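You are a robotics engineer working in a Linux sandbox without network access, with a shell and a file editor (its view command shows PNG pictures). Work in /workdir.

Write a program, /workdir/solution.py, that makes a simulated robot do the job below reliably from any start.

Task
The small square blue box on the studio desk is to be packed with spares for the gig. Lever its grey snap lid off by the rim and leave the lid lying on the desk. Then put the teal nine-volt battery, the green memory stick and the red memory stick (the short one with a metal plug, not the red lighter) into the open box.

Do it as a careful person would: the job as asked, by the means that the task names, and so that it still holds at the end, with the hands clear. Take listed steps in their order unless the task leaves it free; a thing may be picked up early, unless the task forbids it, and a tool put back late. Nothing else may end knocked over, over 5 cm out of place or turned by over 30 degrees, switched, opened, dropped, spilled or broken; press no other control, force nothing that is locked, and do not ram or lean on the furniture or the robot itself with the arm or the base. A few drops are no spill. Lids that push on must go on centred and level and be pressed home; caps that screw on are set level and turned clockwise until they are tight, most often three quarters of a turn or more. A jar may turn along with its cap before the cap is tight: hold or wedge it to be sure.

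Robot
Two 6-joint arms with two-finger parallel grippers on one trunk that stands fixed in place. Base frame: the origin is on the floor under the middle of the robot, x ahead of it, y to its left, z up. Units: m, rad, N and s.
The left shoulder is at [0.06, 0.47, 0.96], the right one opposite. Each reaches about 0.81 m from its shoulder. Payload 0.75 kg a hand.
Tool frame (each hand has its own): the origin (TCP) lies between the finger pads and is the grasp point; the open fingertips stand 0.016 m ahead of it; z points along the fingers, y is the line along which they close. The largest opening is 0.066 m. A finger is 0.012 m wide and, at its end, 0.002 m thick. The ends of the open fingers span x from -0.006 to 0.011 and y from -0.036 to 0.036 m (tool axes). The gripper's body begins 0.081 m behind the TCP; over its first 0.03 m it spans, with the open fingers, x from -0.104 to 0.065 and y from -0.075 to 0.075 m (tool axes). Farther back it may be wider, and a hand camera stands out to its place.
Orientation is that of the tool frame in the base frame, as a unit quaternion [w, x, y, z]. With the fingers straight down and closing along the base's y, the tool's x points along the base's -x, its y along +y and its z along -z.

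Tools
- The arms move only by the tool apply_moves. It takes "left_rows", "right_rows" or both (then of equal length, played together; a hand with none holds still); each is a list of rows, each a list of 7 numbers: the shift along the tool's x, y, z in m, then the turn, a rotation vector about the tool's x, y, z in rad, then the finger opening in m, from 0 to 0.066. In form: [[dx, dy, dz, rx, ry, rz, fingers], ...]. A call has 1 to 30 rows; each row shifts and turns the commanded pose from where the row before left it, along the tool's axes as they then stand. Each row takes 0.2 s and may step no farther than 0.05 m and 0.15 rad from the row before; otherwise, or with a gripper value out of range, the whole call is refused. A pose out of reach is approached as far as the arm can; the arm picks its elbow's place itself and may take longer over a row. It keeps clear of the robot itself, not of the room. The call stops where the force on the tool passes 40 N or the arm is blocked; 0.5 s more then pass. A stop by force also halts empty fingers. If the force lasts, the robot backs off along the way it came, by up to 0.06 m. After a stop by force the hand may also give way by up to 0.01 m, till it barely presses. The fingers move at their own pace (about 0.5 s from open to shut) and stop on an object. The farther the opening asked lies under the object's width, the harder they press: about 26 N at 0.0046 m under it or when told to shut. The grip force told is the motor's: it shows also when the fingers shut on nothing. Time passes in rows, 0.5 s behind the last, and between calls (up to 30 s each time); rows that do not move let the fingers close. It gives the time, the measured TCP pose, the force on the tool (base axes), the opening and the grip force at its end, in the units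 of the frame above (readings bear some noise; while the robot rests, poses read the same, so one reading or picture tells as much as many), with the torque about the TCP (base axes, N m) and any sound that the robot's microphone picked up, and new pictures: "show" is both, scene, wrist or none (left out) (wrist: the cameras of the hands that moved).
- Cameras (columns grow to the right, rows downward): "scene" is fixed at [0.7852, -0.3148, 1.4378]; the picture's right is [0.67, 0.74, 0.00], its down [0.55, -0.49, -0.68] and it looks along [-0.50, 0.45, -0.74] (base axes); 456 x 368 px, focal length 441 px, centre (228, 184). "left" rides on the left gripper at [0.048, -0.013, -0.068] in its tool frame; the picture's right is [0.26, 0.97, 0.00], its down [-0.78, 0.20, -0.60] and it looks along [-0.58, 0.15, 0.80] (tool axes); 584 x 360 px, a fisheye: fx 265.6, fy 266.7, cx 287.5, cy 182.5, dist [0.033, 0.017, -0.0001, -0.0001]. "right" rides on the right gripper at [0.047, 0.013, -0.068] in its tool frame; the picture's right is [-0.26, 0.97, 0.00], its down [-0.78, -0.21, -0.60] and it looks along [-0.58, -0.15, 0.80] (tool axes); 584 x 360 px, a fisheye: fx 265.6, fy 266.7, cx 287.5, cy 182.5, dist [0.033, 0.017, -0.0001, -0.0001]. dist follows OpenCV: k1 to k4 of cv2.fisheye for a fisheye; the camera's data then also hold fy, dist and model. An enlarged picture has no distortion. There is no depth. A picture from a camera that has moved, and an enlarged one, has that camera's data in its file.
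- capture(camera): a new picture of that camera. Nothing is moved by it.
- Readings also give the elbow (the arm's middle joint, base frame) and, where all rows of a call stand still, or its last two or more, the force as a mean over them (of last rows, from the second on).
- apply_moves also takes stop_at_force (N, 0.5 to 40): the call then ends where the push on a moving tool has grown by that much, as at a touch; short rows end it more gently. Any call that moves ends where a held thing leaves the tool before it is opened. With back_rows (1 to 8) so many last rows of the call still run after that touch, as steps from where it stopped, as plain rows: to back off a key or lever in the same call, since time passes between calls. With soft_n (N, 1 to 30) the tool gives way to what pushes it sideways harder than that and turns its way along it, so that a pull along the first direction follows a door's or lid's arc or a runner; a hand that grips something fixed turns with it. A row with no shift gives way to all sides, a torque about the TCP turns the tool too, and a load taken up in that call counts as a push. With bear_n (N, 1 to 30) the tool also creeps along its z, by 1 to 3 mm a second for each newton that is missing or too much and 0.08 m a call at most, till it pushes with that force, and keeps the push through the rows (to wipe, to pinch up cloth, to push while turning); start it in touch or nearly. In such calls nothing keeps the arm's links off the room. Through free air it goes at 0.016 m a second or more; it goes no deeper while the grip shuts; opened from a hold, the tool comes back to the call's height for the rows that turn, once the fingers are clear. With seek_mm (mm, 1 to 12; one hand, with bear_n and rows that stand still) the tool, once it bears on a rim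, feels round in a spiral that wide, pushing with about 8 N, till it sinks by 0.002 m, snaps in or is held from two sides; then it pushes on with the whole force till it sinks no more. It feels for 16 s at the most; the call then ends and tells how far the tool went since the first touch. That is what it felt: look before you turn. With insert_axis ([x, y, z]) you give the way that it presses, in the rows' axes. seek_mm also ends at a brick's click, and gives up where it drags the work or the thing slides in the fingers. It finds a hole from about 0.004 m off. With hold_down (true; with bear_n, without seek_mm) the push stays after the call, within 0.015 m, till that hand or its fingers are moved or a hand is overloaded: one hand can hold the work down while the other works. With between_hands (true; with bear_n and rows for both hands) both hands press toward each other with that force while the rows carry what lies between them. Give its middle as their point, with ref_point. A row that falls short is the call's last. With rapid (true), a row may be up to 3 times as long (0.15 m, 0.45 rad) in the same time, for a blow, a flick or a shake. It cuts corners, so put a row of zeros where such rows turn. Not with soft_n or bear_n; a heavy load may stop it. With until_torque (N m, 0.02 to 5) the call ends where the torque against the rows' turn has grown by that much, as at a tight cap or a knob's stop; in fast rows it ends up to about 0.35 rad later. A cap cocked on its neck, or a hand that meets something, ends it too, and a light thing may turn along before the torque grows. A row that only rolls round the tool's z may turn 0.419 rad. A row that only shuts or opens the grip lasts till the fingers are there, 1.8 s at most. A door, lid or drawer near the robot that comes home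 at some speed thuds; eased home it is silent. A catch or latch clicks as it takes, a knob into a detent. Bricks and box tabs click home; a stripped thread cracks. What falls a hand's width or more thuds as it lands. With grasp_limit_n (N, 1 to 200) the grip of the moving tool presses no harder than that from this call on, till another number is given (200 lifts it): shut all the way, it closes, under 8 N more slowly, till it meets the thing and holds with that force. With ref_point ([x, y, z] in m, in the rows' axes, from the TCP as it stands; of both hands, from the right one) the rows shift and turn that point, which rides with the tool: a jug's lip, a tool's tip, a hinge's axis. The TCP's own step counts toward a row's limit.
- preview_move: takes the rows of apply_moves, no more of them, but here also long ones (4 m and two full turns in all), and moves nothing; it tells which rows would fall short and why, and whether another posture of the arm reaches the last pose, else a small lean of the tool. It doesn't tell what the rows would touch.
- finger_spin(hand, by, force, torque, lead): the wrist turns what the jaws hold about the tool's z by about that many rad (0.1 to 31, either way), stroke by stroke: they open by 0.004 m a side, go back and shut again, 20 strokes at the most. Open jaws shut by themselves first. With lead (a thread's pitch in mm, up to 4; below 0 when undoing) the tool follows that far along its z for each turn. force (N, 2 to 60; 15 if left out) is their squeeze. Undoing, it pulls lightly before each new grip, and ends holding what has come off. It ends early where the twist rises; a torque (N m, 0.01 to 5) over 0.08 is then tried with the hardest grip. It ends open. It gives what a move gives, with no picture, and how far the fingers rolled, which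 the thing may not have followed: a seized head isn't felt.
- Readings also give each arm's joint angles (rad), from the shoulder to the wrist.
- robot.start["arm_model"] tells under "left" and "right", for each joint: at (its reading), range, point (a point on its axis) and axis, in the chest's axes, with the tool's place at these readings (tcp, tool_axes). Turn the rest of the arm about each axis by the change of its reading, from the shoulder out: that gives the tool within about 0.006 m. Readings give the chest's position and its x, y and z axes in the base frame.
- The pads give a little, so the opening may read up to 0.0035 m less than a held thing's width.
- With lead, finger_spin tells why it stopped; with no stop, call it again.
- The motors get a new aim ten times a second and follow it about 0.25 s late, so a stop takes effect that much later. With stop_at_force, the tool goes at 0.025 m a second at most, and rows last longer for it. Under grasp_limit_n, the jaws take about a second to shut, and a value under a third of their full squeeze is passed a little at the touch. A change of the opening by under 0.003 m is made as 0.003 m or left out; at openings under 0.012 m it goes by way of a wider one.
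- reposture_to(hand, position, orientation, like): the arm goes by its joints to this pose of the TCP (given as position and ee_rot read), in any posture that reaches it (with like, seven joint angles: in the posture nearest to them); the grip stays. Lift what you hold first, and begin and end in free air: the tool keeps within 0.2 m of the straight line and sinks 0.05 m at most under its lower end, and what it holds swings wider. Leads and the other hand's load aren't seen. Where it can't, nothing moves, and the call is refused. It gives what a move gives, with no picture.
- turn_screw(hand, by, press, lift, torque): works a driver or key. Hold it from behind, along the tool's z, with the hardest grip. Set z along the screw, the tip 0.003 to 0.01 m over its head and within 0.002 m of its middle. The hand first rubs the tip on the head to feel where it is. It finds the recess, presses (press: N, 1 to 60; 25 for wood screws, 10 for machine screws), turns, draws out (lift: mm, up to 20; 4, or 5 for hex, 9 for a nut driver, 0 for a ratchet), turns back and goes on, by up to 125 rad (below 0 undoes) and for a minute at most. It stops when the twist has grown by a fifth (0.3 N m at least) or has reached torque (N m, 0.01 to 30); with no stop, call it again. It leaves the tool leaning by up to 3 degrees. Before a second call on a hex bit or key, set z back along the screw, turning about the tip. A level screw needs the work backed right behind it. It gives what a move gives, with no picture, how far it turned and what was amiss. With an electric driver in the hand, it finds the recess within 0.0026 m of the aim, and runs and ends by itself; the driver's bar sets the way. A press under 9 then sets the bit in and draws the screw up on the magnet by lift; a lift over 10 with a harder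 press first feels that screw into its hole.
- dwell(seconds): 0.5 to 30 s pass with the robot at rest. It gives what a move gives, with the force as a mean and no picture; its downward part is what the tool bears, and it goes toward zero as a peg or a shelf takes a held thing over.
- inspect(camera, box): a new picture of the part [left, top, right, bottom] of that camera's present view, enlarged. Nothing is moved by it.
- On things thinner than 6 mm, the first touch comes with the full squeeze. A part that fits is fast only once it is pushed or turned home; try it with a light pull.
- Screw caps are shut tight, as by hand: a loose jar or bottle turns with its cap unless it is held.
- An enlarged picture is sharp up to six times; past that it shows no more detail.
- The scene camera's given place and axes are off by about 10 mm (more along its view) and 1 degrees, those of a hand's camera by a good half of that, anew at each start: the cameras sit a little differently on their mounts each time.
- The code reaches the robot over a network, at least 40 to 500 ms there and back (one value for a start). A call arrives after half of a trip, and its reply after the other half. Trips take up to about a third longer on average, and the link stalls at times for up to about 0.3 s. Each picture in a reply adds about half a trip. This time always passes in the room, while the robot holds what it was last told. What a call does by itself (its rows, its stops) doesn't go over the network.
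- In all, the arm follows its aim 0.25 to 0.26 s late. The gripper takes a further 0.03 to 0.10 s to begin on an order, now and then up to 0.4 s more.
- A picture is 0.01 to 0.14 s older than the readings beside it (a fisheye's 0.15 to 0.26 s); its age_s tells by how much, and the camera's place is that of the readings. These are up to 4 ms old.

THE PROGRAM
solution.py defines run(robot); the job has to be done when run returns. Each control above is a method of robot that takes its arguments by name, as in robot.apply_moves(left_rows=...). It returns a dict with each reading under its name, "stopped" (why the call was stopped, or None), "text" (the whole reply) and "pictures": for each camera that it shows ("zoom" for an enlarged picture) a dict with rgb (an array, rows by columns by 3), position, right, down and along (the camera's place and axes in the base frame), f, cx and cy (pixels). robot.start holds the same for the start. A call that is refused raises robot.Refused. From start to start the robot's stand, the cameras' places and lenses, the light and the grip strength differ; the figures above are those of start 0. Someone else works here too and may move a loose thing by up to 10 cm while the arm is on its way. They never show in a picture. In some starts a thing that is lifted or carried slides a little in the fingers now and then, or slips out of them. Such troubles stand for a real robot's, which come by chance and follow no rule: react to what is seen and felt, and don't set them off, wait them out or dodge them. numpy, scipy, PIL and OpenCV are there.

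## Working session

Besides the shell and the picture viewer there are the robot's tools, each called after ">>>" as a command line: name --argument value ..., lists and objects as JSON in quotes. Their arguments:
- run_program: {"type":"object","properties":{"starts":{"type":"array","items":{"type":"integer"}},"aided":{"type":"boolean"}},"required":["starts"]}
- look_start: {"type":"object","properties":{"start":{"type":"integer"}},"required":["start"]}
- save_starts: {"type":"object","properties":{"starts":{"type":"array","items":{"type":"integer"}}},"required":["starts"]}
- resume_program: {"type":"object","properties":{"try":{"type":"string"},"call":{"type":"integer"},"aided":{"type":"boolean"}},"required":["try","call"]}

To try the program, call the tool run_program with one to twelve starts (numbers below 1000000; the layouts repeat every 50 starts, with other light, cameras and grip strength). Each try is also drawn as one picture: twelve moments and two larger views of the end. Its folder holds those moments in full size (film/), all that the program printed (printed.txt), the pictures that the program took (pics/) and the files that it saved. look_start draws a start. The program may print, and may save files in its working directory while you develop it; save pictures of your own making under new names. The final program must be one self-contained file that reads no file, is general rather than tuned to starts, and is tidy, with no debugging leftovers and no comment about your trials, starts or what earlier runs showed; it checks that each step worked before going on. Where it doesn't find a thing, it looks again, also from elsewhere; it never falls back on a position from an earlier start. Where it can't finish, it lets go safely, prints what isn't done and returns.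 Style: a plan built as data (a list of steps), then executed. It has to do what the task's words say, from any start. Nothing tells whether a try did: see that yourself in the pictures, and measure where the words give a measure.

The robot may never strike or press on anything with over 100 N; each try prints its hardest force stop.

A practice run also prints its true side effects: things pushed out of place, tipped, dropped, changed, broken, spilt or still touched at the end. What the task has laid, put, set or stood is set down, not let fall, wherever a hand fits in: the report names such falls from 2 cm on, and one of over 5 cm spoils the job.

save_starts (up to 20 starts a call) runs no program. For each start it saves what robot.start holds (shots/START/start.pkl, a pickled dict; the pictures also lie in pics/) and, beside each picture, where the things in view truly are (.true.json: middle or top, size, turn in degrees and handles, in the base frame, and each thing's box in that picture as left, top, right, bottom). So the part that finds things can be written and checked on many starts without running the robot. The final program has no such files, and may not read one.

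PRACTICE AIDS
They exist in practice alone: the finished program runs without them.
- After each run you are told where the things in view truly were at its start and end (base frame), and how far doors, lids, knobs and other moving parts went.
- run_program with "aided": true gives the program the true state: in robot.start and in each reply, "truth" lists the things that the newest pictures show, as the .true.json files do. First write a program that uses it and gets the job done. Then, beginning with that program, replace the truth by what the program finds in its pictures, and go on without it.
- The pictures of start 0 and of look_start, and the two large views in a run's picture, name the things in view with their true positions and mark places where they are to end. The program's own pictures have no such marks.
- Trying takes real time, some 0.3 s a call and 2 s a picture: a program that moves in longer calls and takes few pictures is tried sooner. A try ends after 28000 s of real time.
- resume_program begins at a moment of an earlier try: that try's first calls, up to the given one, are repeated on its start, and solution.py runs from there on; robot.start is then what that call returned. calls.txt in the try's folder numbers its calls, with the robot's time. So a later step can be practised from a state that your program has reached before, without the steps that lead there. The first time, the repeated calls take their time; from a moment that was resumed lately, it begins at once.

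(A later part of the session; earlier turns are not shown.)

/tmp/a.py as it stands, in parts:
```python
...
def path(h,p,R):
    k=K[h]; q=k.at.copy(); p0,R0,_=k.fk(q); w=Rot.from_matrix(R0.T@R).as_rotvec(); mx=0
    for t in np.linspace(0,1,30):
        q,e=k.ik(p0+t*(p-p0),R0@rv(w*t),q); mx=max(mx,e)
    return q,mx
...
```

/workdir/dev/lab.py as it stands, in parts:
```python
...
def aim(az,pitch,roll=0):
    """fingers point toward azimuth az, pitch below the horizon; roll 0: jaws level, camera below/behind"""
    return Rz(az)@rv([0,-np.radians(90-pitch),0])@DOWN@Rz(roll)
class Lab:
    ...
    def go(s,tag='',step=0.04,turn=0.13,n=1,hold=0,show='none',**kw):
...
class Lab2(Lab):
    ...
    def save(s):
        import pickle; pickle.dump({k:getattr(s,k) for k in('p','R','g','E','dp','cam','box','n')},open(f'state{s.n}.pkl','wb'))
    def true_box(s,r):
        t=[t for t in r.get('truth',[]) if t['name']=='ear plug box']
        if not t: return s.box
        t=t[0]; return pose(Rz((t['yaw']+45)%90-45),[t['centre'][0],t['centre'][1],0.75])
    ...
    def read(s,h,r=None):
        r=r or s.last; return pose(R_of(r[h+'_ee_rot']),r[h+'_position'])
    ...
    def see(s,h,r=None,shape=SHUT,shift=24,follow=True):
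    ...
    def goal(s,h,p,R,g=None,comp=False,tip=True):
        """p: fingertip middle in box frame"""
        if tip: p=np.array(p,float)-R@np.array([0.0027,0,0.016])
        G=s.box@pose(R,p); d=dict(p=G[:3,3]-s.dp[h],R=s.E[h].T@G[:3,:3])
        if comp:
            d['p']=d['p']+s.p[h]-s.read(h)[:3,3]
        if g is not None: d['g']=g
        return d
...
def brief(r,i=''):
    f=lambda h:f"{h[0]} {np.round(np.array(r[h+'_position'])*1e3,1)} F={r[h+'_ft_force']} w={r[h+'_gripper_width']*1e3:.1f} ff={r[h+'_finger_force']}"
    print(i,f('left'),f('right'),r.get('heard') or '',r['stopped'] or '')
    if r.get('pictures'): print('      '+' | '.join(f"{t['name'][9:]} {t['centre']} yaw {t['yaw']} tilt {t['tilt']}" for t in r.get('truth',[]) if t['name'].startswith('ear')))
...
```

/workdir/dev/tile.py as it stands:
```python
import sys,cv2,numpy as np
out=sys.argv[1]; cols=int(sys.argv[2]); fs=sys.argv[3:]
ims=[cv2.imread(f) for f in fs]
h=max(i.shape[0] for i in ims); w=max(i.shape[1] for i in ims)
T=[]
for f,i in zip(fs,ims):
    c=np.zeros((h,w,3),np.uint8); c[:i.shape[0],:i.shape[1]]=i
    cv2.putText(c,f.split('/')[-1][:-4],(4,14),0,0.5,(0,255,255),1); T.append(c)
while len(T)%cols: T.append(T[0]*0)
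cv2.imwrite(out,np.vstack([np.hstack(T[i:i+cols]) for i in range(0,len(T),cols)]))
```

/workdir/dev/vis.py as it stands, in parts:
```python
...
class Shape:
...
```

View /workdir/viz/t.png

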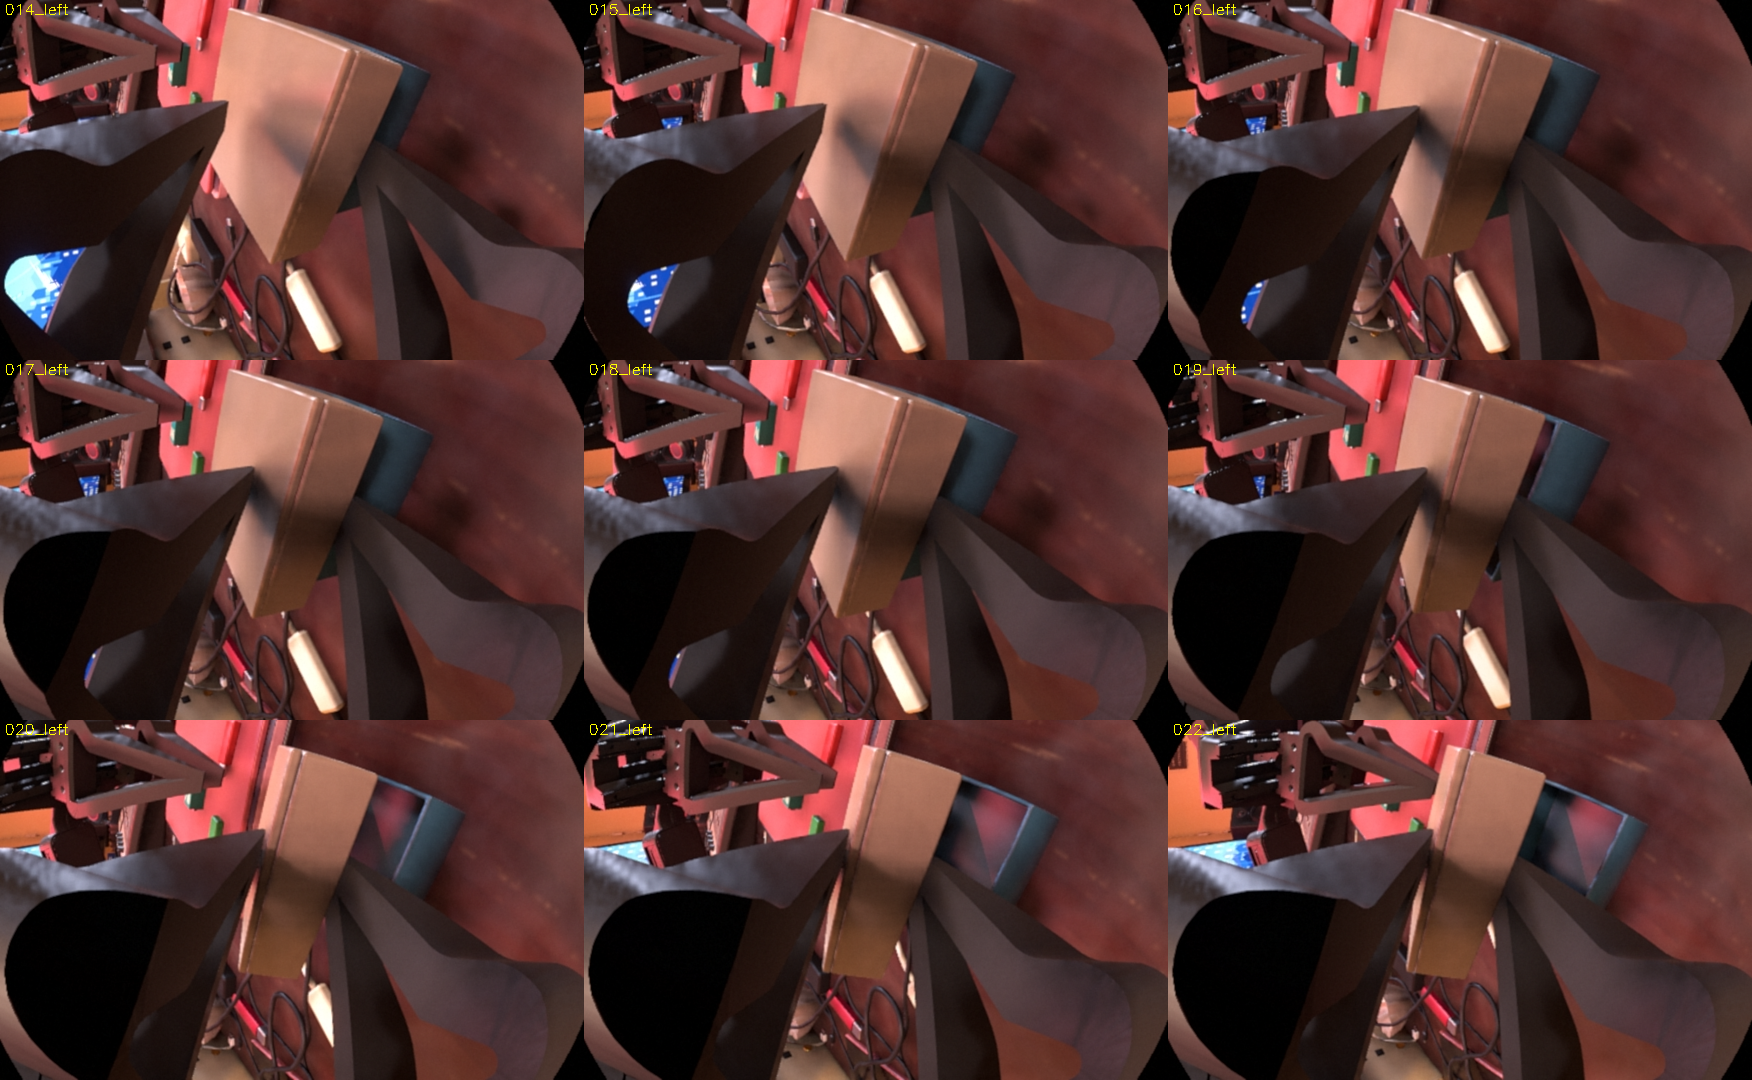

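```bash
cd /workdir; python3 - <<'EOF'
import cv2,numpy as np
T=[]
for s in range(20):
    i=cv2.imread(f'shots/{s}/pics/000_scene.png'); i=cv2.resize(i,(380,306),interpolation=cv2.INTER_AREA); cv2.putText(i,str(s),(4,16),0,0.6,(0,255,255),2); T.append(i)
cv2.imwrite('viz/t.png',np.vstack([np.hstack(T[i:i+5]) for i in range(0,20,5)]))
T=[]
for s in range(6,18):
  for h in('left','right'):
    i=cv2.imread(f'shots/{s}/pics/000_{h}.png'); i=cv2.resize(i,(438,270),interpolation=cv2.INTER_AREA); cv2.putText(i,f'{s}{h[0]}',(4,16),0,0.6,(0,255,255),2); T.append(i)
cv2.imwrite('viz/u.png',np.vstack([np.hstack(T[i:i+4]) for i in range(0,16,4)]))
EOF
```

```text
(no output)
```

View /workdir/viz/t.png

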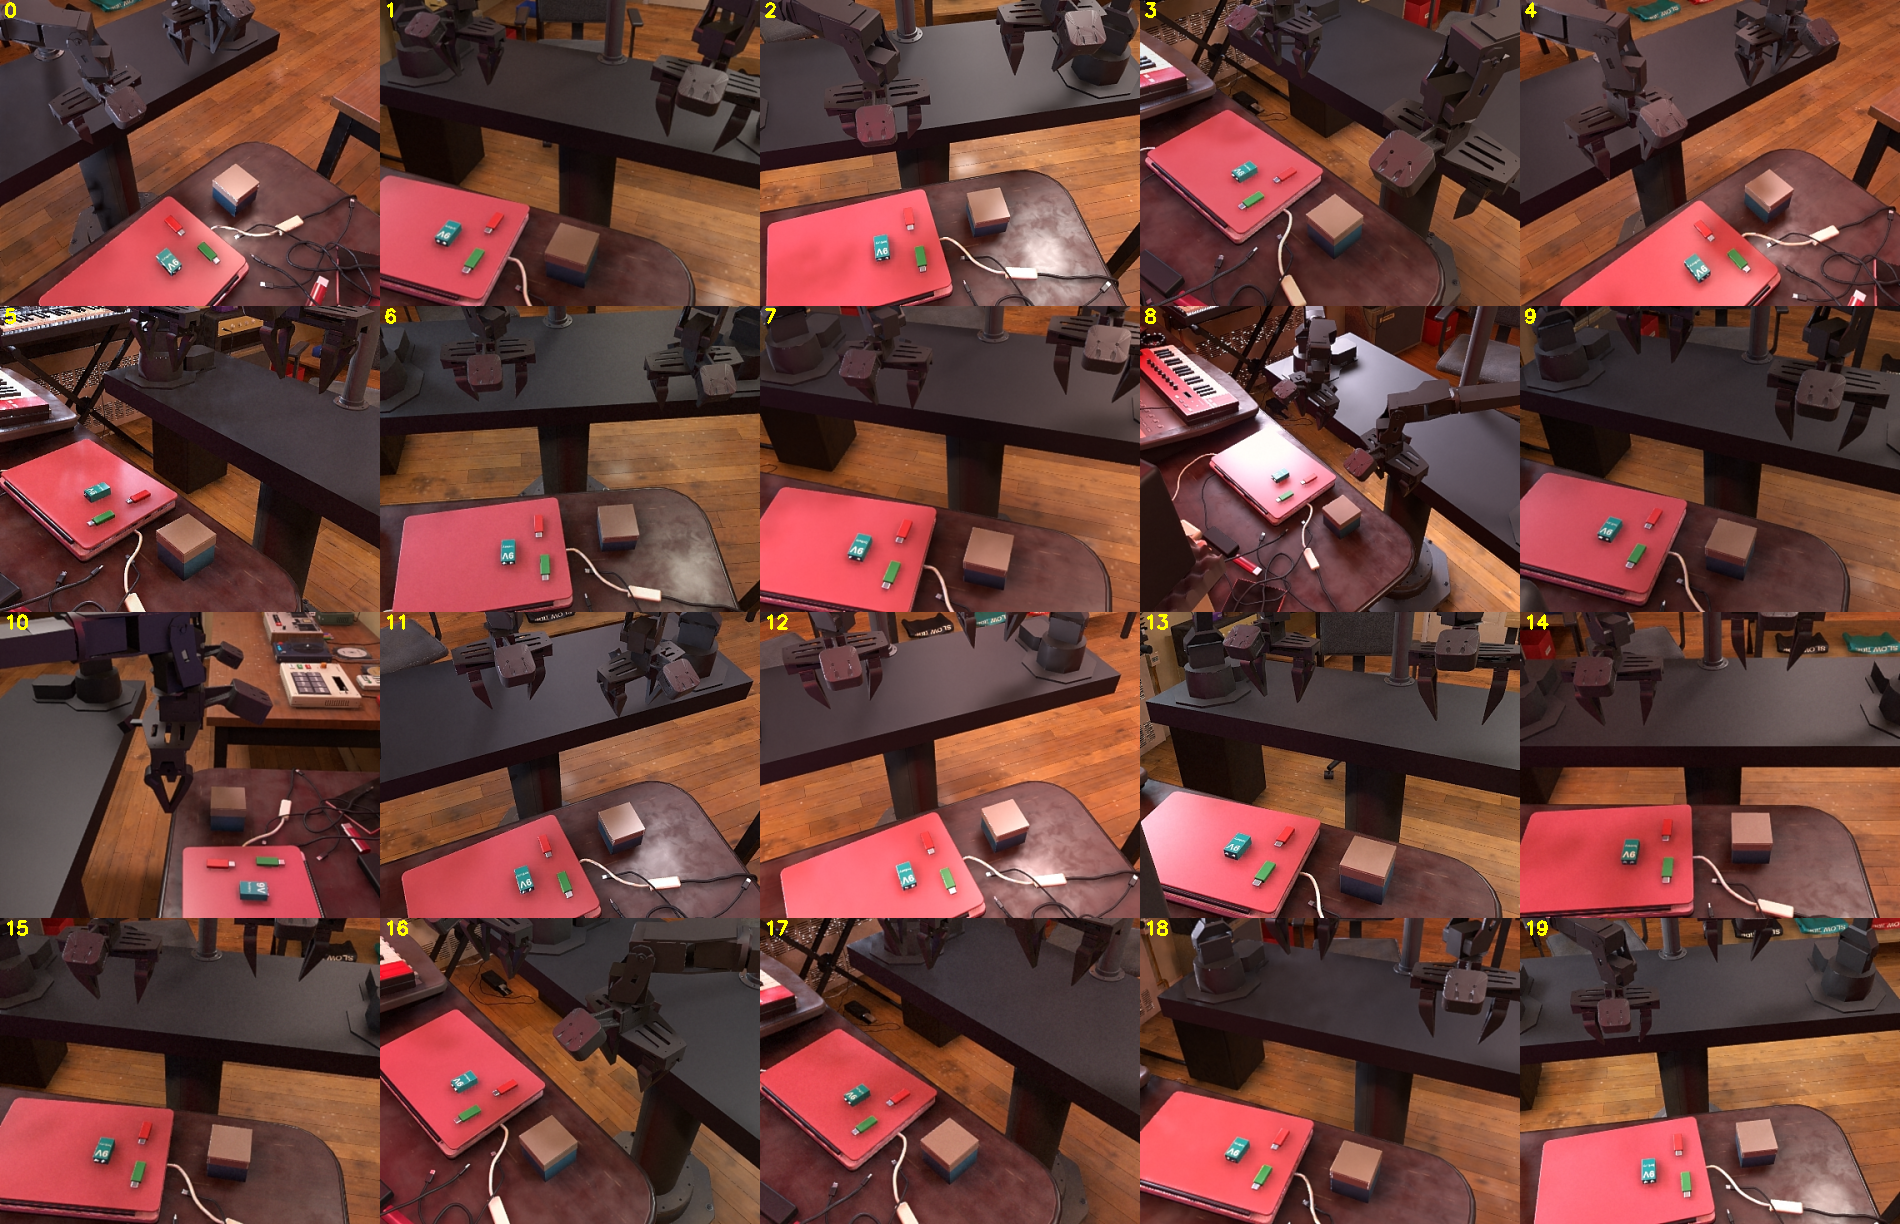

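View /workdir/viz/u.png

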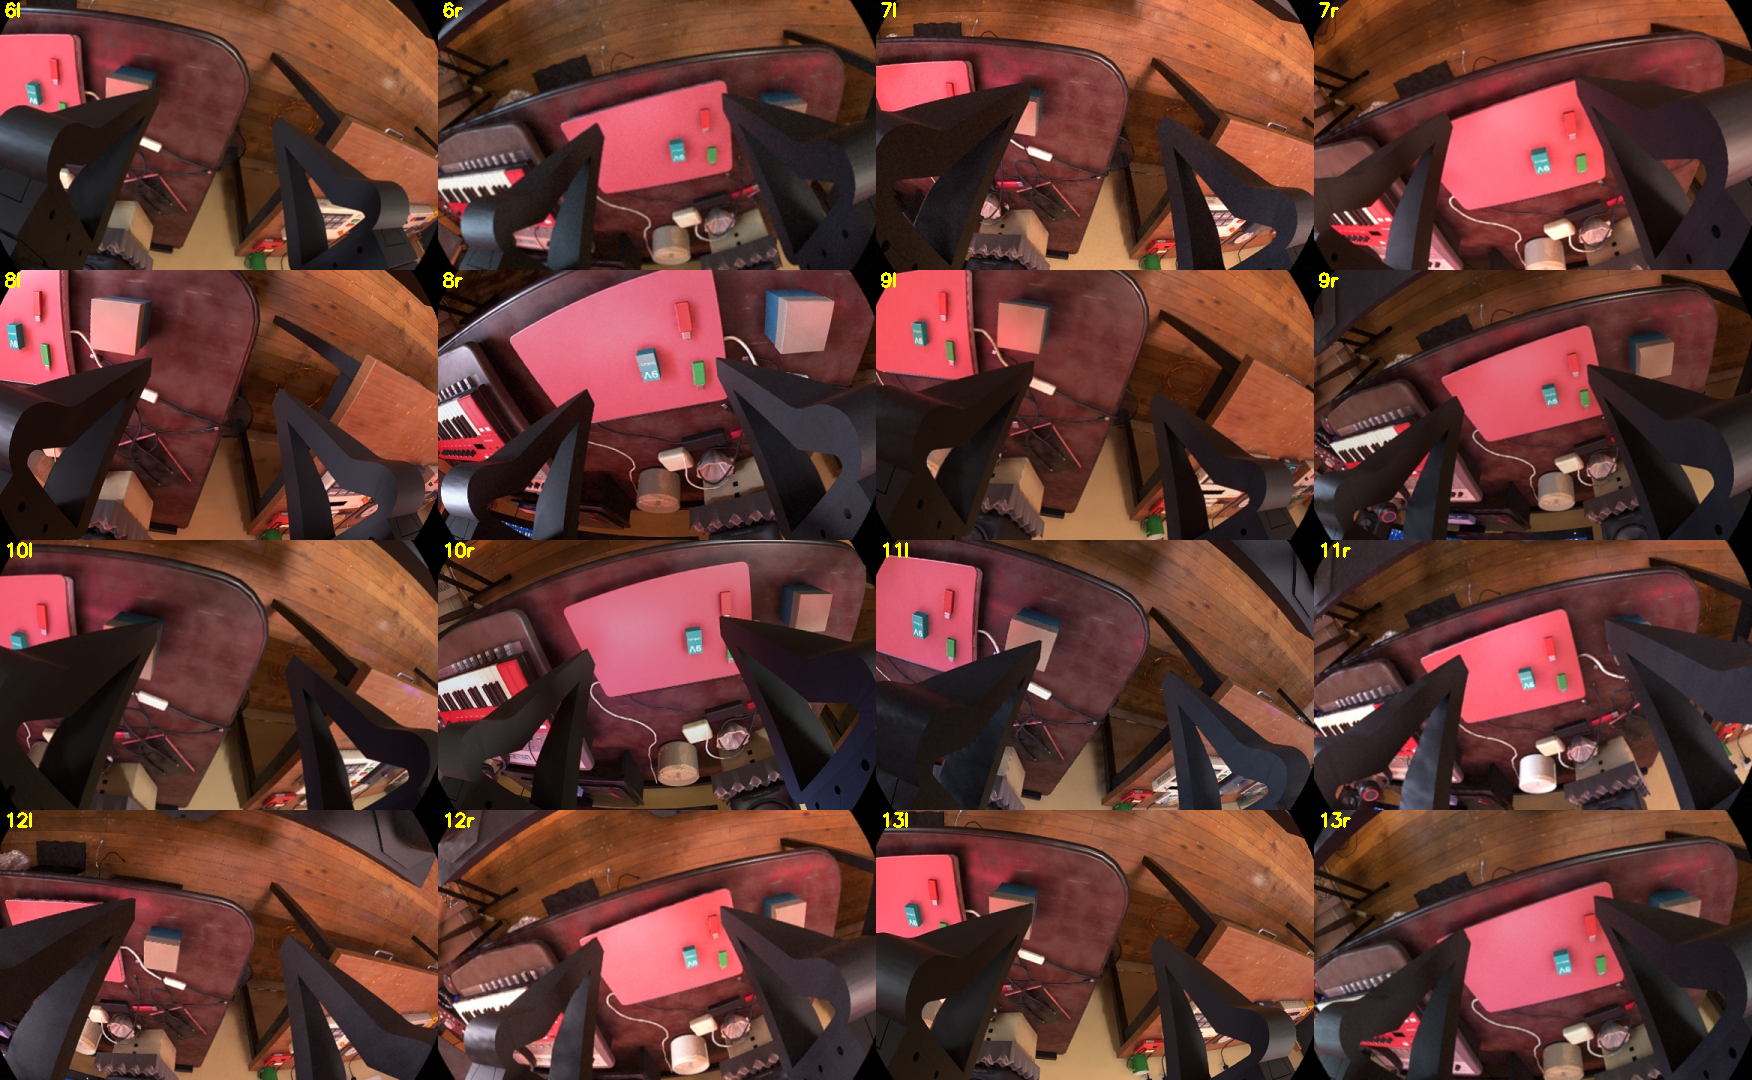

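```bash
cd /workdir; ls runs/020_start5/*.pkl; cat > solution.py <<'EOF'
import sys; sys.path.insert(0,'/workdir/dev')
from lab import *
def run(robot):
    L=Lab2(robot,'/workdir/runs/020_start5/state19.pkl')
    L.report=lambda *a:None
    p=np.array(L.last['left_position'])
    brief(L.go('',left=dict(p=p+[0,0.105,0]),right=dict(d=[0,-0.1,0.08]),step=0.02,show='both'),'over')
    brief(L.go('',left=dict(p=p+[0,0.105,-0.084]),step=0.012,show='both'),'touch')
    brief(L.go('',left=dict(g=0.03),hold=1,show='both'),'open')
    brief(L.go('',left=dict(g=0.05,d=[0,0,-0.008]),n=3,show='both'),'open')
    brief(L.go('',left=dict(d=[0,0,-0.008]),n=2,show='both'),'lower')
    brief(L.go('',left=dict(d=[0,0.015,0.003]),n=2,show='both'),'out')
    brief(L.go('',left=dict(d=[0,0.02,0.02]),n=2,show='both'),'out')
    brief(L.go('',left=dict(d=[0,0.03,0.1]),show='both'),'away')
    L.save()
EOF
```

```text
runs/020_start5/log.pkl
runs/020_start5/state19.pkl
```

>>> resume_program --try "020_start5" --call 19 --aided true

```text
start 5: the program ran to its end; ended at 40 s after 8 calls; force stops 0; side effects: none; picture: runs/021_start5/film.png
truly, at the start (base frame, m): ear plug box middle [0.44, 0.08, 0.771], turned -90.0 degrees; nine volt battery middle [0.48, -0.14, 0.792], turned -90.0 degrees; memory stick middle [0.426, -0.08, 0.787], turned -90.0 degrees; memory stick middle [0.516, -0.07, 0.787], turned -90.0 degrees; laptop lid middle [0.476, -0.191, 0.78], turned to -0.0 degrees (shut 0.0, open 103.0); ear plug box lid middle [0.44, 0.08, 0.803], turned -90.0 degrees; laptop middle [0.483, -0.191, 0.761], turned -86.0 degrees; white adapter lead middle [0.515, 0.027, 0.759]; usb plug middle [0.516, 0.02, 0.754], turned 80.0 degrees; jack plug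 middle [0.572, 0.006, 0.754], turned 13.0 degrees; usb plug middle [0.624, -0.019, 0.754], turned 38.0 degrees; video adapter middle [0.57, 0.115, 0.755], turned 76.0 degrees; loose usb cable middle [0.61, 0.131, 0.755]
truly, at the end (base frame, m): ear plug box middle [0.441, 0.079, 0.771], turned -87.0 degrees; nine volt battery middle [0.48, -0.14, 0.792], turned -90.0 degrees; memory stick middle [0.426, -0.08, 0.787], turned -90.0 degrees; memory stick middle [0.516, -0.07, 0.787], turned -90.0 degrees; ear plug box lid middle [0.439, 0.192, 0.761], turned -90.0 degrees; laptop lid middle [0.476, -0.191, 0.78], turned to -0.0 degrees (shut 0.0, open 103.0); laptop middle [0.483, -0.191, 0.761], turned -86.0 degrees; white adapter lead middle [0.515, 0.027, 0.759]; usb plug middle [0.516, 0.02, 0.754], turned 80.0 degrees; usb plug middle [0.627, 0.265, 0.754], turned -62.0 degrees; jack plug middle [0.572, 0.006, 0.754], turned 13.0 degrees; video adapter middle [0.57, 0.115, 0.755], turned 76.0 degrees; loose usb cable middle [0.61, 0.131, 0.755]; usb plug middle [0.624, -0.019, 0.754], turned 38.0 degrees; usb hub middle [0.716, -0.07, 0.76], turned -78.0 degrees; lighter middle [0.699, 0.032, 0.757], turned -164.0 degrees
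truly, parts that move: laptop lid turns from 0 (shut) to 103 (open) degrees: -0 at the start, -0 to -0 on the way, -0 at the end
over l [432.  209.5 863.9] F=[14.8, -4.8, -9.0] w=20.8 ff=17.2 r [445.1 -87.5 934.2] F=[16.1, 10.3, -4.6] w=17.7 ff=0.2  
      box [0.441, 0.079, 0.771] yaw -87.0 tilt 0 | box lid [0.44, 0.182, 0.85] yaw -87.0 tilt 29
touch l [428.1 210.5 793.4] F=[-12.4, 4.2, 8.1] w=20.5 ff=17.1 r [444.9 -88.7 934.2] F=[13.5, 10.5, -5.0] w=17.7 ff=0.1  
      box [0.441, 0.079, 0.771] yaw -87.0 tilt 0 | box lid [0.438, 0.183, 0.778] yaw -87.0 tilt 29
open l [428.2 210.5 793. ] F=[-2.1, 1.0, 0.4] w=30.7 ff=0.0 r [444.7 -88.9 934.3] F=[11.7, 8.6, -5.1] w=17.7 ff=0.0  
      box [0.441, 0.079, 0.771] yaw -87.0 tilt 0 | box lid [0.438, 0.184, 0.776] yaw -87.0 tilt 26
open l [430.8 210.2 786.6] F=[-9.4, 3.5, 7.4] w=49.6 ff=0.0 r [444.6 -89.1 934.4] F=[12.0, 8.2, -5.6] w=17.7 ff=0.0  
      box [0.441, 0.079, 0.771] yaw -87.0 tilt 0 | box lid [0.439, 0.188, 0.769] yaw -89.0 tilt 13
lower l [429.5 210.6 778.3] F=[-11.8, 3.9, 7.9] w=49.6 ff=0.1 r [444.6 -89.2 934.5] F=[11.1, 7.1, -5.3] w=17.7 ff=0.0  
      box [0.441, 0.079, 0.771] yaw -87.0 tilt 0 | box lid [0.438, 0.189, 0.765] yaw -89.0 tilt 7
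out l [433.3 222.6 778.3] F=[8.4, -3.0, -2.4] w=49.6 ff=0.0 r [444.4 -88.9 934.5] F=[11.0, 6.9, -4.6] w=17.7 ff=0.0  
      box [0.441, 0.079, 0.771] yaw -87.0 tilt 0 | box lid [0.44, 0.193, 0.763] yaw -91.0 tilt 4
out l [430.  244.2 787.3] F=[13.4, -3.8, -11.5] w=49.6 ff=0.0 r [444.3 -89.  934.7] F=[10.3, 6.8, -6.4] w=17.7 ff=0.1  
      box [0.441, 0.079, 0.771] yaw -87.0 tilt 0 | box lid [0.439, 0.192, 0.761] yaw -90.0 tilt 0
away l [430.2 274.6 886.5] F=[9.1, -2.1, -7.3] w=49.6 ff=0.2 r [444.3 -89.1 934.9] F=[9.6, 7.2, -5.3] w=17.7 ff=0.0  
      box [0.441, 0.079, 0.771] yaw -87.0 tilt 0 | box lid [0.439, 0.192, 0.761] yaw -90.0 tilt 0
```

```bash
cd /workdir; d=$(ls -d runs/*|tail -1); python3 dev/tile.py viz/t.png 3 $(ls $d/pics/*left.png | tail -8) $(ls $d/pics/*scene.png | tail -4|head -1)
```

```text
(no output)
```

View /workdir/viz/t.png

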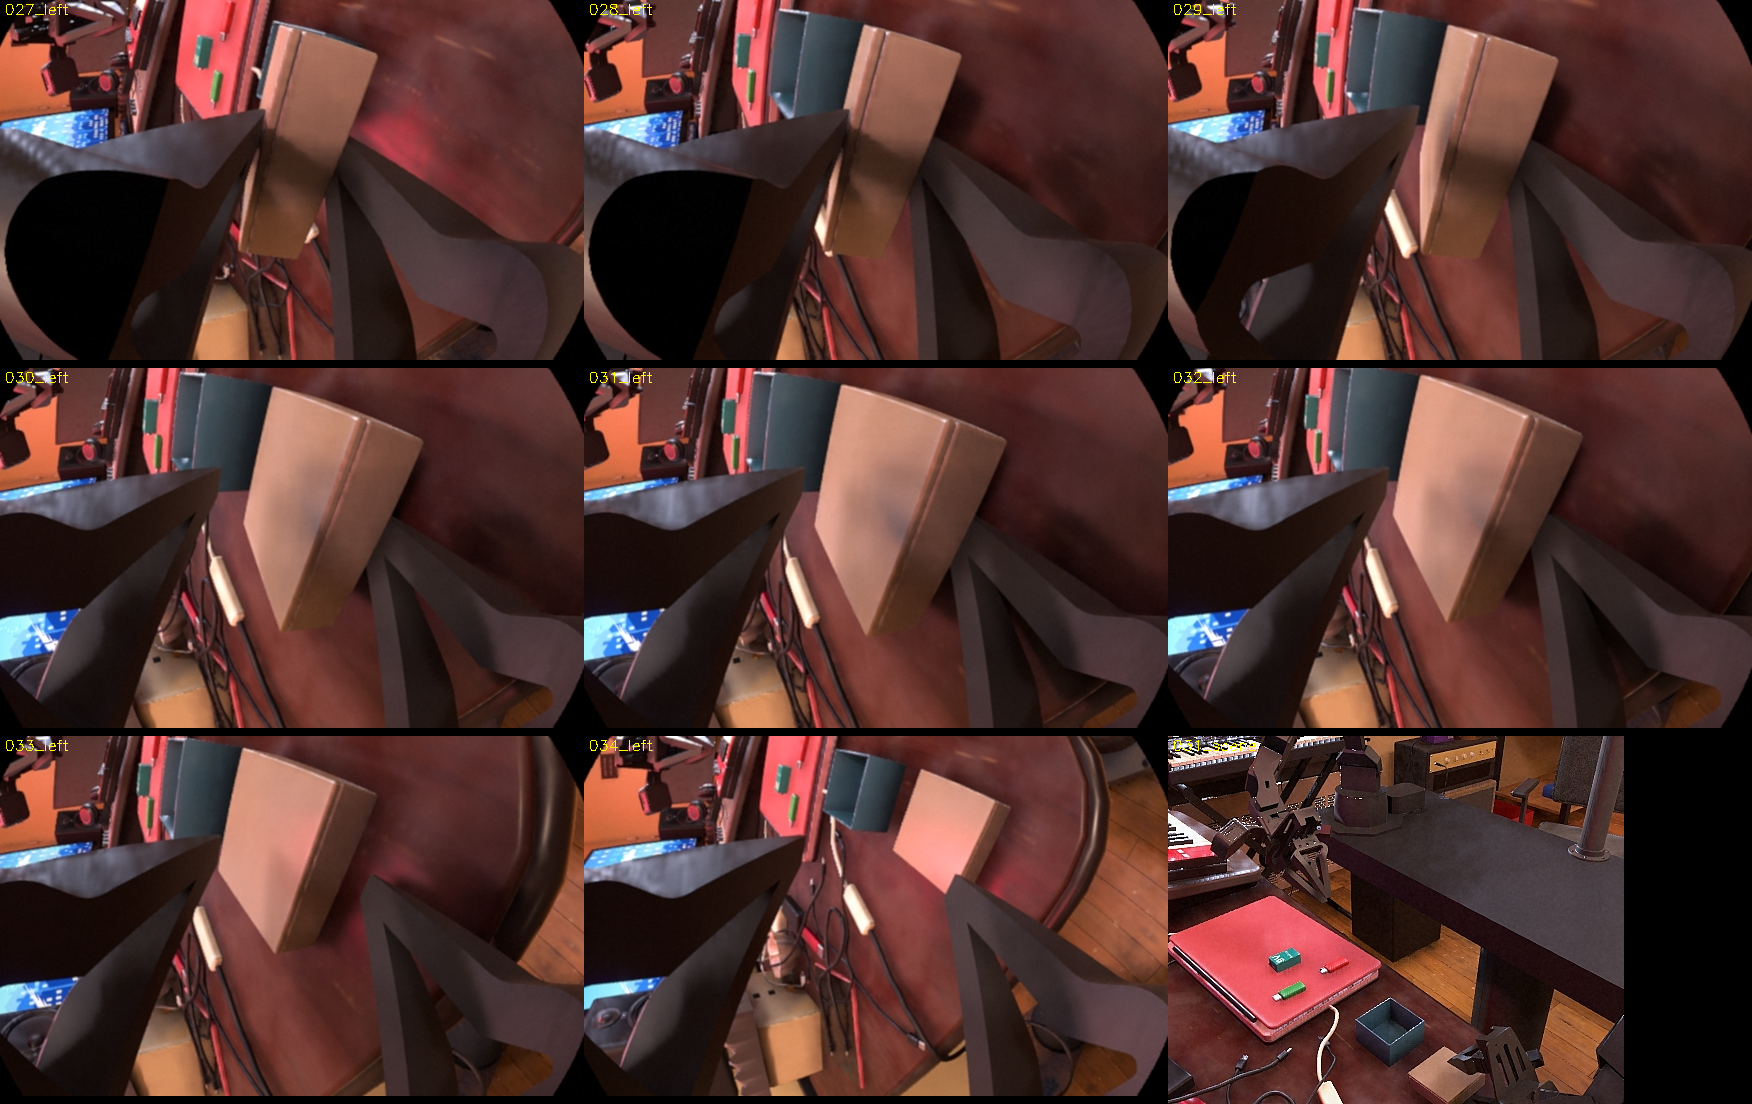

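```bash
cd /workdir; cat > /tmp/b.py <<'EOF'
import sys; sys.path.insert(0,'/workdir/dev')
from lab import *
from vis import unit
t=np.linspace(-.034,.034,35)
rim=np.vstack([np.c_[t,t*0+s*.033] for s in(-1,1)]+[np.c_[t*0+s*.033,t] for s in(-1,1)])
W=np.vstack([np.c_[rim,np.full(len(rim),z)] for z in(.042,)])
def fing(P,w):
    N=np.array([[0,-1,-0.09],[0,1,0.436],[1,0,0.198],[-1,0,0.347],[0,0,1]]); d=np.array([-w/2,w/2+0.001,0.0085,0.003,0])+N[:,2]*0.016
    n=np.linalg.norm(N,axis=1); Q=P.copy(); Q[...,1]=abs(Q[...,1])
    return ((Q@N.T-d)/n).max(-1).min(-1)
def study(size,az,p,pg,g,fall):
    L,Wd,H=size
    Rg=aim(0,pg); tipc=np.array([0.0078,0,0.016])
    tcp=np.array([g,0,-H/2+0.002])-Rg@tipc
    R=aim(az,p); Ri=R@Rg.T; C=np.array([[a*L/2,b*Wd/2,c*H/2] for a in(-1,1) for b in(-1,1) for c in(-1,1)])@Ri.T
    zc=0.002+H/2+fall
    if zc+C[:,2].min()<0.002: return -9,0,0
    gx=np.arange(-.02,.0201,.001); X=np.stack(np.meshgrid(gx,gx),-1).reshape(-1,2); X=np.c_[X,np.full(len(X),zc)]
    ci=(0.033-abs(X[:,None,:2]+C[None,:,:2]).max(-1)).min(-1)
    T=X+Ri@tcp
    cf=fing((W[None]-T[:,None])@R,Wd+0.006)
    c=np.minimum(ci,cf); i=c.argmax(); return c[i]*1e3,X[i,:2]*1e3,(T[i]+R@tipc)[2]*1e3
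for name,size in(('bat',(.045,.026,.017)),('stick',(.052,.018,.008))):
  for fall in(0.006,0.012,0.017):
    print(name,fall)
    for az,p in((55,42),(65,42),(55,55),(75,50),(90,45),(90,60),(55,70),(90,75)):
        o=[]
        for pg in(p,min(90,p+15),min(90,p+30)):
            b=max((study(size,az,p,pg,g,fall)+(g,) for g in(-.008,0,.008,.014)),key=lambda r:r[0]); o.append(f"pg{pg}: {b[0]:.1f} g={b[3]*1e3:.0f} at{b[1]}")
        print('  ',az,p,' | '.join(o))
EOF
python3 /tmp/b.py
```

```text
bat 0.006
   55 42 pg42: -1.6 g=-8 at[-11.  -8.] | pg57: -2.1 g=-8 at[-9. -8.] | pg72: -9.0 g=-8 at0
   65 42 pg42: -2.0 g=-8 at[-13.  -9.] | pg57: -3.2 g=-8 at[-14.  -9.] | pg72: -9.0 g=-8 at0
   55 55 pg55: -2.1 g=14 at[4. 2.] | pg70: -0.6 g=14 at[ 2. -1.] | pg85: -9.0 g=-8 at0
   75 50 pg50: -1.3 g=8 at[-15.   7.] | pg65: -1.7 g=14 at[4. 5.] | pg80: -9.0 g=-8 at0
   90 45 pg45: 2.2 g=14 at[17.  7.] | pg60: 2.0 g=8 at[17.  7.] | pg75: -9.0 g=-8 at0
   90 60 pg60: 2.3 g=14 at[17. -7.] | pg75: 2.2 g=0 at[17. -1.] | pg90: -9.0 g=-8 at0
   55 70 pg70: -0.2 g=0 at[5. 4.] | pg85: 0.9 g=14 at[-5. -5.] | pg90: -9.0 g=-8 at0
   90 75 pg75: 2.4 g=8 at[17. -7.] | pg90: 2.6 g=-8 at[17. -6.] | pg90: 2.6 g=-8 at[17. -6.]
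bat 0.012
   55 42 pg42: -2.7 g=14 at[9. 8.] | pg57: -1.1 g=14 at[6. 5.] | pg72: 0.8 g=14 at[4. 2.]
   65 42 pg42: -2.8 g=14 at[8. 5.] | pg57: -1.1 g=14 at[6. 0.] | pg72: 1.0 g=14 at[ 5. -1.]
   55 55 pg55: 0.2 g=8 at[6. 3.] | pg70: 1.8 g=14 at[ 0. -3.] | pg85: 3.3 g=14 at[-1. -2.]
   75 50 pg50: -0.5 g=8 at[6. 0.] | pg65: 1.1 g=14 at[ 4. -4.] | pg80: 3.1 g=14 at[3. 0.]
   90 45 pg45: 2.0 g=8 at[-18.   3.] | pg60: 2.0 g=8 at[-18.  -2.] | pg75: 2.0 g=0 at[-18.   7.]
   90 60 pg60: 2.0 g=-8 at[-18.   2.] | pg75: 2.6 g=14 at[ 0. -5.] | pg90: 4.2 g=14 at[0. 3.]
   55 70 pg70: 2.1 g=8 at[-1.  1.] | pg85: 2.6 g=8 at[-2. -1.] | pg90: 2.9 g=8 at[-2. -1.]
   90 75 pg75: 3.1 g=-8 at[ 0. -7.] | pg90: 4.5 g=14 at[ 0. -4.] | pg90: 4.5 g=14 at[ 0. -4.]
bat 0.017
   55 42 pg42: -0.5 g=14 at[6. 5.] | pg57: 1.4 g=14 at[4. 2.] | pg72: 3.3 g=14 at[ 2. -1.]
   65 42 pg42: -0.4 g=8 at[9. 7.] | pg57: 1.4 g=14 at[ 5. -2.] | pg72: 3.2 g=14 at[ 3. -1.]
   55 55 pg55: 2.2 g=8 at[4. 1.] | pg70: 3.6 g=14 at[-1. -1.] | pg85: 4.2 g=8 at[ 1. -1.]
   75 50 pg50: 1.7 g=14 at[ 4. -5.] | pg65: 3.6 g=14 at[ 3. -2.] | pg80: 5.1 g=14 at[2. 0.]
   90 45 pg45: 2.0 g=0 at[-18.   4.] | pg60: 2.0 g=0 at[-18.   2.] | pg75: 3.6 g=14 at[0. 0.]
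   90 60 pg60: 3.0 g=0 at[ 0. -6.] | pg75: 4.7 g=14 at[ 0. -3.] | pg90: 6.3 g=14 at[ 0. -2.]
   55 70 pg70: 3.5 g=8 at[-2. -2.] | pg85: 3.9 g=8 at[-3. -2.] | pg90: 4.1 g=8 at[-3. -1.]
   90 75 pg75: 5.0 g=-8 at[ 0. -5.] | pg90: 6.5 g=14 at[ 0. -2.] | pg90: 6.5 g=14 at[ 0. -2.]
stick 0.006
   55 42 pg42: -2.5 g=-8 at[-13.  -9.] | pg57: -9.0 g=-8 at0 | pg72: -9.0 g=-8 at0
   65 42 pg42: -3.4 g=-8 at[-16.  -9.] | pg57: -9.0 g=-8 at0 | pg72: -9.0 g=-8 at0
   55 55 pg55: -0.2 g=14 at[5. 6.] | pg70: -9.0 g=-8 at0 | pg85: -9.0 g=-8 at0
   75 50 pg50: -0.7 g=14 at[6. 1.] | pg65: -9.0 g=-8 at0 | pg80: -9.0 g=-8 at0
   90 45 pg45: 1.2 g=14 at[20.  5.] | pg60: -9.0 g=-8 at0 | pg75: -9.0 g=-8 at0
   90 60 pg60: 1.5 g=0 at[ 0. -1.] | pg75: -9.0 g=-8 at0 | pg90: -9.0 g=-8 at0
   55 70 pg70: 1.8 g=14 at[-3. -4.] | pg85: -9.0 g=-8 at0 | pg90: -9.0 g=-8 at0
   90 75 pg75: 4.0 g=-8 at[ 0. -1.] | pg90: -9.0 g=-8 at0 | pg90: -9.0 g=-8 at0
stick 0.012
   55 42 pg42: -1.6 g=14 at[10.  8.] | pg57: 0.3 g=14 at[9. 6.] | pg72: -9.0 g=-8 at0
   65 42 pg42: -1.2 g=14 at[10.  6.] | pg57: 0.6 g=14 at[8. 4.] | pg72: -9.0 g=-8 at0
   55 55 pg55: 2.2 g=14 at[3. 1.] | pg70: 3.6 g=14 at[ 1. -1.] | pg85: -9.0 g=-8 at0
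   75 50 pg50: 1.9 g=14 at[ 6. -1.] | pg65: 3.9 g=14 at[5. 0.] | pg80: -9.0 g=-8 at0
   90 45 pg45: 0.8 g=14 at[20. -4.] | pg60: 1.8 g=14 at[ 0. -4.] | pg75: -9.0 g=-8 at0
   90 60 pg60: 3.9 g=0 at[ 0. -3.] | pg75: 5.4 g=14 at[0. 0.] | pg90: -9.0 g=-8 at0
   55 70 pg70: 4.0 g=0 at[4. 2.] | pg85: 4.8 g=8 at[-1. -1.] | pg90: 5.1 g=8 at[-1. -1.]
   90 75 pg75: 6.2 g=-8 at[0. 0.] | pg90: 6.9 g=8 at[0. 0.] | pg90: 6.9 g=8 at[0. 0.]
stick 0.017
   55 42 pg42: 0.9 g=14 at[8. 5.] | pg57: 2.6 g=14 at[6. 3.] | pg72: 4.5 g=14 at[5. 2.]
   65 42 pg42: 1.6 g=14 at[8. 4.] | pg57: 3.2 g=14 at[7. 2.] | pg72: 5.0 g=14 at[6. 1.]
   55 55 pg55: 4.1 g=8 at[5. 2.] | pg70: 5.4 g=14 at[ 0. -1.] | pg85: 6.7 g=14 at[-1. -1.]
   75 50 pg50: 4.4 g=14 at[ 5. -1.] | pg65: 5.4 g=14 at[4. 0.] | pg80: 7.0 g=14 at[3. 0.]
   90 45 pg45: 2.4 g=8 at[0. 1.] | pg60: 4.1 g=14 at[ 0. -1.] | pg75: 5.8 g=14 at[ 0. -1.]
   90 60 pg60: 5.9 g=0 at[0. 0.] | pg75: 6.9 g=14 at[0. 0.] | pg90: 8.5 g=14 at[0. 0.]
   55 70 pg70: 5.5 g=8 at[-2. -1.] | pg85: 5.6 g=0 at[3. 0.] | pg90: 5.9 g=8 at[-3.  0.]
   90 75 pg75: 7.0 g=-8 at[-1.  0.] | pg90: 6.9 g=-8 at[0. 0.] | pg90: 6.9 g=-8 at[0. 0.]
```

```bash
cd /workdir; ls runs/021_start5/*.pkl; cat >> dev/lab.py <<'EOF'
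def wallsof():
    a,b,h=.035,.033,.042
    return [([-a,-a,0],[a,-b,h]),([-a,b,0],[a,a,h]),([-a,-a,0],[-b,a,h]),([b,-a,0],[a,a,h])]
OPEN=Shape(wallsof())
EOF
cat > solution.py <<'EOF'
import sys; sys.path.insert(0,'/workdir/dev')
from lab import *
def run(robot):
    L=Lab2(robot,'/workdir/runs/021_start5/state27.pkl')
    tr={}
    for t in robot.start['truth']:
        n=t['name']
        if n=='memory stick': n='red' if t['centre'][0]<0.47 else 'green'
        tr[n]=np.array(t['centre'])
    L.box=L.true_box(robot.start)
    def show(r): print('    ',[(t['name'][:6],t['centre'],t['yaw'],t['tilt']) for t in r['truth'] if t['name'][:4] in('nine','memo') or t['name']=='ear plug box'])
    tipc=np.array([0.0078,0,0.016])
    for name,H,W,g,pg,zc in(('nine volt battery',.017,.026,.010,90,.024),('green',.008,.018,.008,75,.030),('red',.008,.018,.008,75,.038)):
        Rg=aim(0,pg); c=tr[name]; off=np.array([g,0,-H/2+0.002])-Rg@tipc; tcp=c+off-L.dp['right']*[1,1,1]
        R=L.E['right'].T@Rg if 0 else Rg
        L.go('look',right=dict(p=tcp-Rg[:,2]*0.10+[-0.01,0,0],R=R,g=W+0.026),hold=2,show='wrist')
        L.go('pre',right=dict(p=tcp-Rg[:,2]*0.04),hold=2,show='wrist')
        lag=L.read('right')[:3,3]-L.p['right']
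        L.go('down',right=dict(p=tcp-lag),step=0.012,hold=1,show='wrist')
        L.go('shut',right=dict(g=0),show='wrist')
        L.go('up',right=dict(d=[0,0,0.07]),step=0.02,hold=1,show='wrist')
        Rp=aim(70,60); Ri=Rp@Rg.T; P=np.array([0.001,-0.002,zc])+Ri@off
        to=lambda tag,d,**k:L.go(tag,right=L.goal('right',P+d,Rp,tip=False,comp=k.pop('comp',False)),hold=2,show=k.pop('show','wrist'),**k)
        r=to('hover',-Rp[:,2]*0.09+[0,0,0.01]); L.see('right',r,shape=OPEN)
        r=to('hover',-Rp[:,2]*0.05+[0,0,0.01],comp=True); L.see('right',r,shape=OPEN)
        r=to('in',0,comp=True,step=0.01,show='both'); show(r)
        r=L.go('open',right=dict(g=W+0.006),hold=2,show='both'); show(r)
        r=L.go('out',right=dict(d=-Rp[:,2]*0.07+[0,0,0.03]),step=0.015,hold=2,show='both'); show(r)
        L.see('right',r,shape=OPEN)
EOF
```

```text
runs/021_start5/log.pkl
runs/021_start5/state27.pkl
```

>>> resume_program --try "021_start5" --call 27 --aided true

```text
start 5: the program ran to its end; ended at 99 s after 30 calls; force stops 0; side effects: none; picture: runs/022_start5/film.png
truly, at the start (base frame, m): ear plug box middle [0.44, 0.08, 0.771], turned -90.0 degrees; nine volt battery middle [0.48, -0.14, 0.792], turned -90.0 degrees; memory stick middle [0.426, -0.08, 0.787], turned -90.0 degrees; memory stick middle [0.516, -0.07, 0.787], turned -90.0 degrees; laptop lid middle [0.476, -0.191, 0.78], turned to -0.0 degrees (shut 0.0, open 103.0); ear plug box lid middle [0.44, 0.08, 0.803], turned -90.0 degrees; laptop middle [0.483, -0.191, 0.761], turned -86.0 degrees; white adapter lead middle [0.515, 0.027, 0.759]; usb plug middle [0.516, 0.02, 0.754], turned 80.0 degrees; jack plug middle [0.572, 0.006, 0.754], turned 13.0 degrees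; usb plug middle [0.624, -0.019, 0.754], turned 38.0 degrees; video adapter middle [0.57, 0.115, 0.755], turned 76.0 degrees; loose usb cable middle [0.61, 0.131, 0.755]
truly, at the end (base frame, m): ear plug box middle [0.437, 0.068, 0.771], turned -84.0 degrees; nine volt battery middle [0.436, 0.065, 0.762], turned 4.0 degrees; memory stick middle [0.432, 0.066, 0.775], turned -27.0 degrees; memory stick middle [0.482, -0.111, 0.787], turned -99.0 degrees; white adapter lead middle [0.515, 0.027, 0.759]; usb plug middle [0.516, 0.02, 0.754], turned 80.0 degrees; ear plug box lid middle [0.439, 0.192, 0.761], turned -90.0 degrees; jack plug middle [0.572, 0.006, 0.754], turned 13.0 degrees; video adapter middle [0.57, 0.115, 0.755], turned 76.0 degrees; loose usb cable middle [0.61, 0.131, 0.755]; usb plug middle [0.627, 0.265, 0.754], turned -62.0 degrees; usb plug middle [0.624, -0.019, 0.754], turned 38.0 degrees; laptop lid middle [0.476, -0.191, 0.78], turned to -0.0 degrees (shut 0.0, open 103.0); laptop middle [0.483, -0.191, 0.761], turned -86.0 degrees; lighter middle [0.699, 0.032, 0.757], turned -164.0 degrees; loose usb cable middle [0.703, 0.081, 0.758]
truly, parts that move: laptop lid turns from 0 (shut) to 103 (open) degrees: -0 at the start, -0 to -0 on the way, -0 at the end
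box [0.436, 0.063, 0.771] yaw -85.0 tilt 0 | box lid [0.439, 0.192, 0.761] yaw -90.0 tilt 0
[51] shut t=86.8  
    r p=[ 0.4392 -0.0806  0.8011] lag=[-0.1  1.7  5.7] rot=[ 0.5 -0.2  0.1] F=[-3.8, -1.2, 4.9] w=0.017 ff=29.0
    box [0.436, 0.063, 0.771] yaw -85.0 tilt 0 | box lid [0.439, 0.192, 0.761] yaw -90.0 tilt 0
[52] up t=88.4  
    r p=[ 0.4353 -0.0858  0.8466] lag=[ -4.   -3.5 -18.8] rot=[-1.5  1.4 -0.1] F=[-0.6, -1.2, -9.2] w=0.017 ff=28.9
    box [0.436, 0.063, 0.771] yaw -85.0 tilt 0 | box lid [0.439, 0.192, 0.761] yaw -90.0 tilt 0
[53] hover t=91.5  
    r p=[0.4247 0.0217 0.8957] lag=[-2.  -0.3  3.8] rot=[-0.  -0.3 -0. ] F=[-15.2, -15.6, -0.1] w=0.017 ff=29.3
    box [0.436, 0.063, 0.771] yaw -85.0 tilt 0 | box lid [0.439, 0.192, 0.761] yaw -90.0 tilt 0
    see right q=0.42/83 inbox=[ -3.7 -33.6 151.7] dp=[10.6  7.6  6. ] E=[-6.4  4.5  6.3]
[54] hover t=93.0  
    r p=[0.4339 0.0395 0.8571] lag=[-0.1 -2.1  3.7] rot=[-0.4 -0.2  0. ] F=[-13.2, -16.8, 3.2] w=0.017 ff=29.4
    box [0.436, 0.063, 0.771] yaw -85.0 tilt 0 | box lid [0.439, 0.192, 0.761] yaw -90.0 tilt 0
    see right q=0.43/81 inbox=[ -0.7 -19.5 107.8] dp=[3.1 4.  0.7] E=[-5.4  2.7  6.1]
[55] in t=95.4  
    r p=[0.4421 0.0669 0.8111] lag=[ 3.7 -0.7 10.8] rot=[ 0.3 -0.6 -0.2] F=[-14.8, -19.2, 8.7] w=0.017 ff=29.2
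    box [0.439, 0.069, 0.771] yaw -85.0 tilt 0 | box lid [0.439, 0.192, 0.761] yaw -90.0 tilt 0
     [('ear pl', [0.439, 0.069, 0.771], -85.0, 0), ('nine v', [0.438, 0.066, 0.762], 4.0, 0), ('memory', [0.436, 0.061, 0.795], -18.0, 3), ('memory', [0.482, -0.111, 0.787], -99.0, 0)]
[56] open t=96.8  
    r p=[0.4407 0.0667 0.8057] lag=[ 2.3 -0.9  5.4] rot=[ 0.2 -0.1 -0.2] F=[-14.1, -16.1, 3.8] w=0.0239 ff=0.1
    box [0.439, 0.069, 0.771] yaw -85.0 tilt 0 | box lid [0.439, 0.192, 0.761] yaw -90.0 tilt 0
     [('ear pl', [0.439, 0.069, 0.771], -85.0, 0), ('nine v', [0.438, 0.066, 0.762], 4.0, 0), ('memory', [0.434, 0.067, 0.775], -27.0, 0), ('memory', [0.482, -0.111, 0.787], -99.0, 0)]
[57] out t=99.3  
    r p=[0.4253 0.0352 0.872 ] lag=[ -1.2   0.5 -18.9] rot=[-1.3  1.   0.2] F=[15.0, 19.5, -5.7] w=0.0239 ff=0.0
    box [0.437, 0.068, 0.771] yaw -84.0 tilt 0 | box lid [0.439, 0.192, 0.761] yaw -90.0 tilt 0
     [('ear pl', [0.437, 0.068, 0.771], -84.0, 0), ('nine v', [0.436, 0.065, 0.762], 4.0, 0), ('memory', [0.432, 0.066, 0.775], -27.0, 0), ('memory', [0.482, -0.111, 0.787], -99.0, 0)]
    see right q=0.72/176 inbox=[-16.8 -29.4 121.1] dp=[-1.9  1.8 -0.9] E=[-2.2 -1.9  3.7]
```

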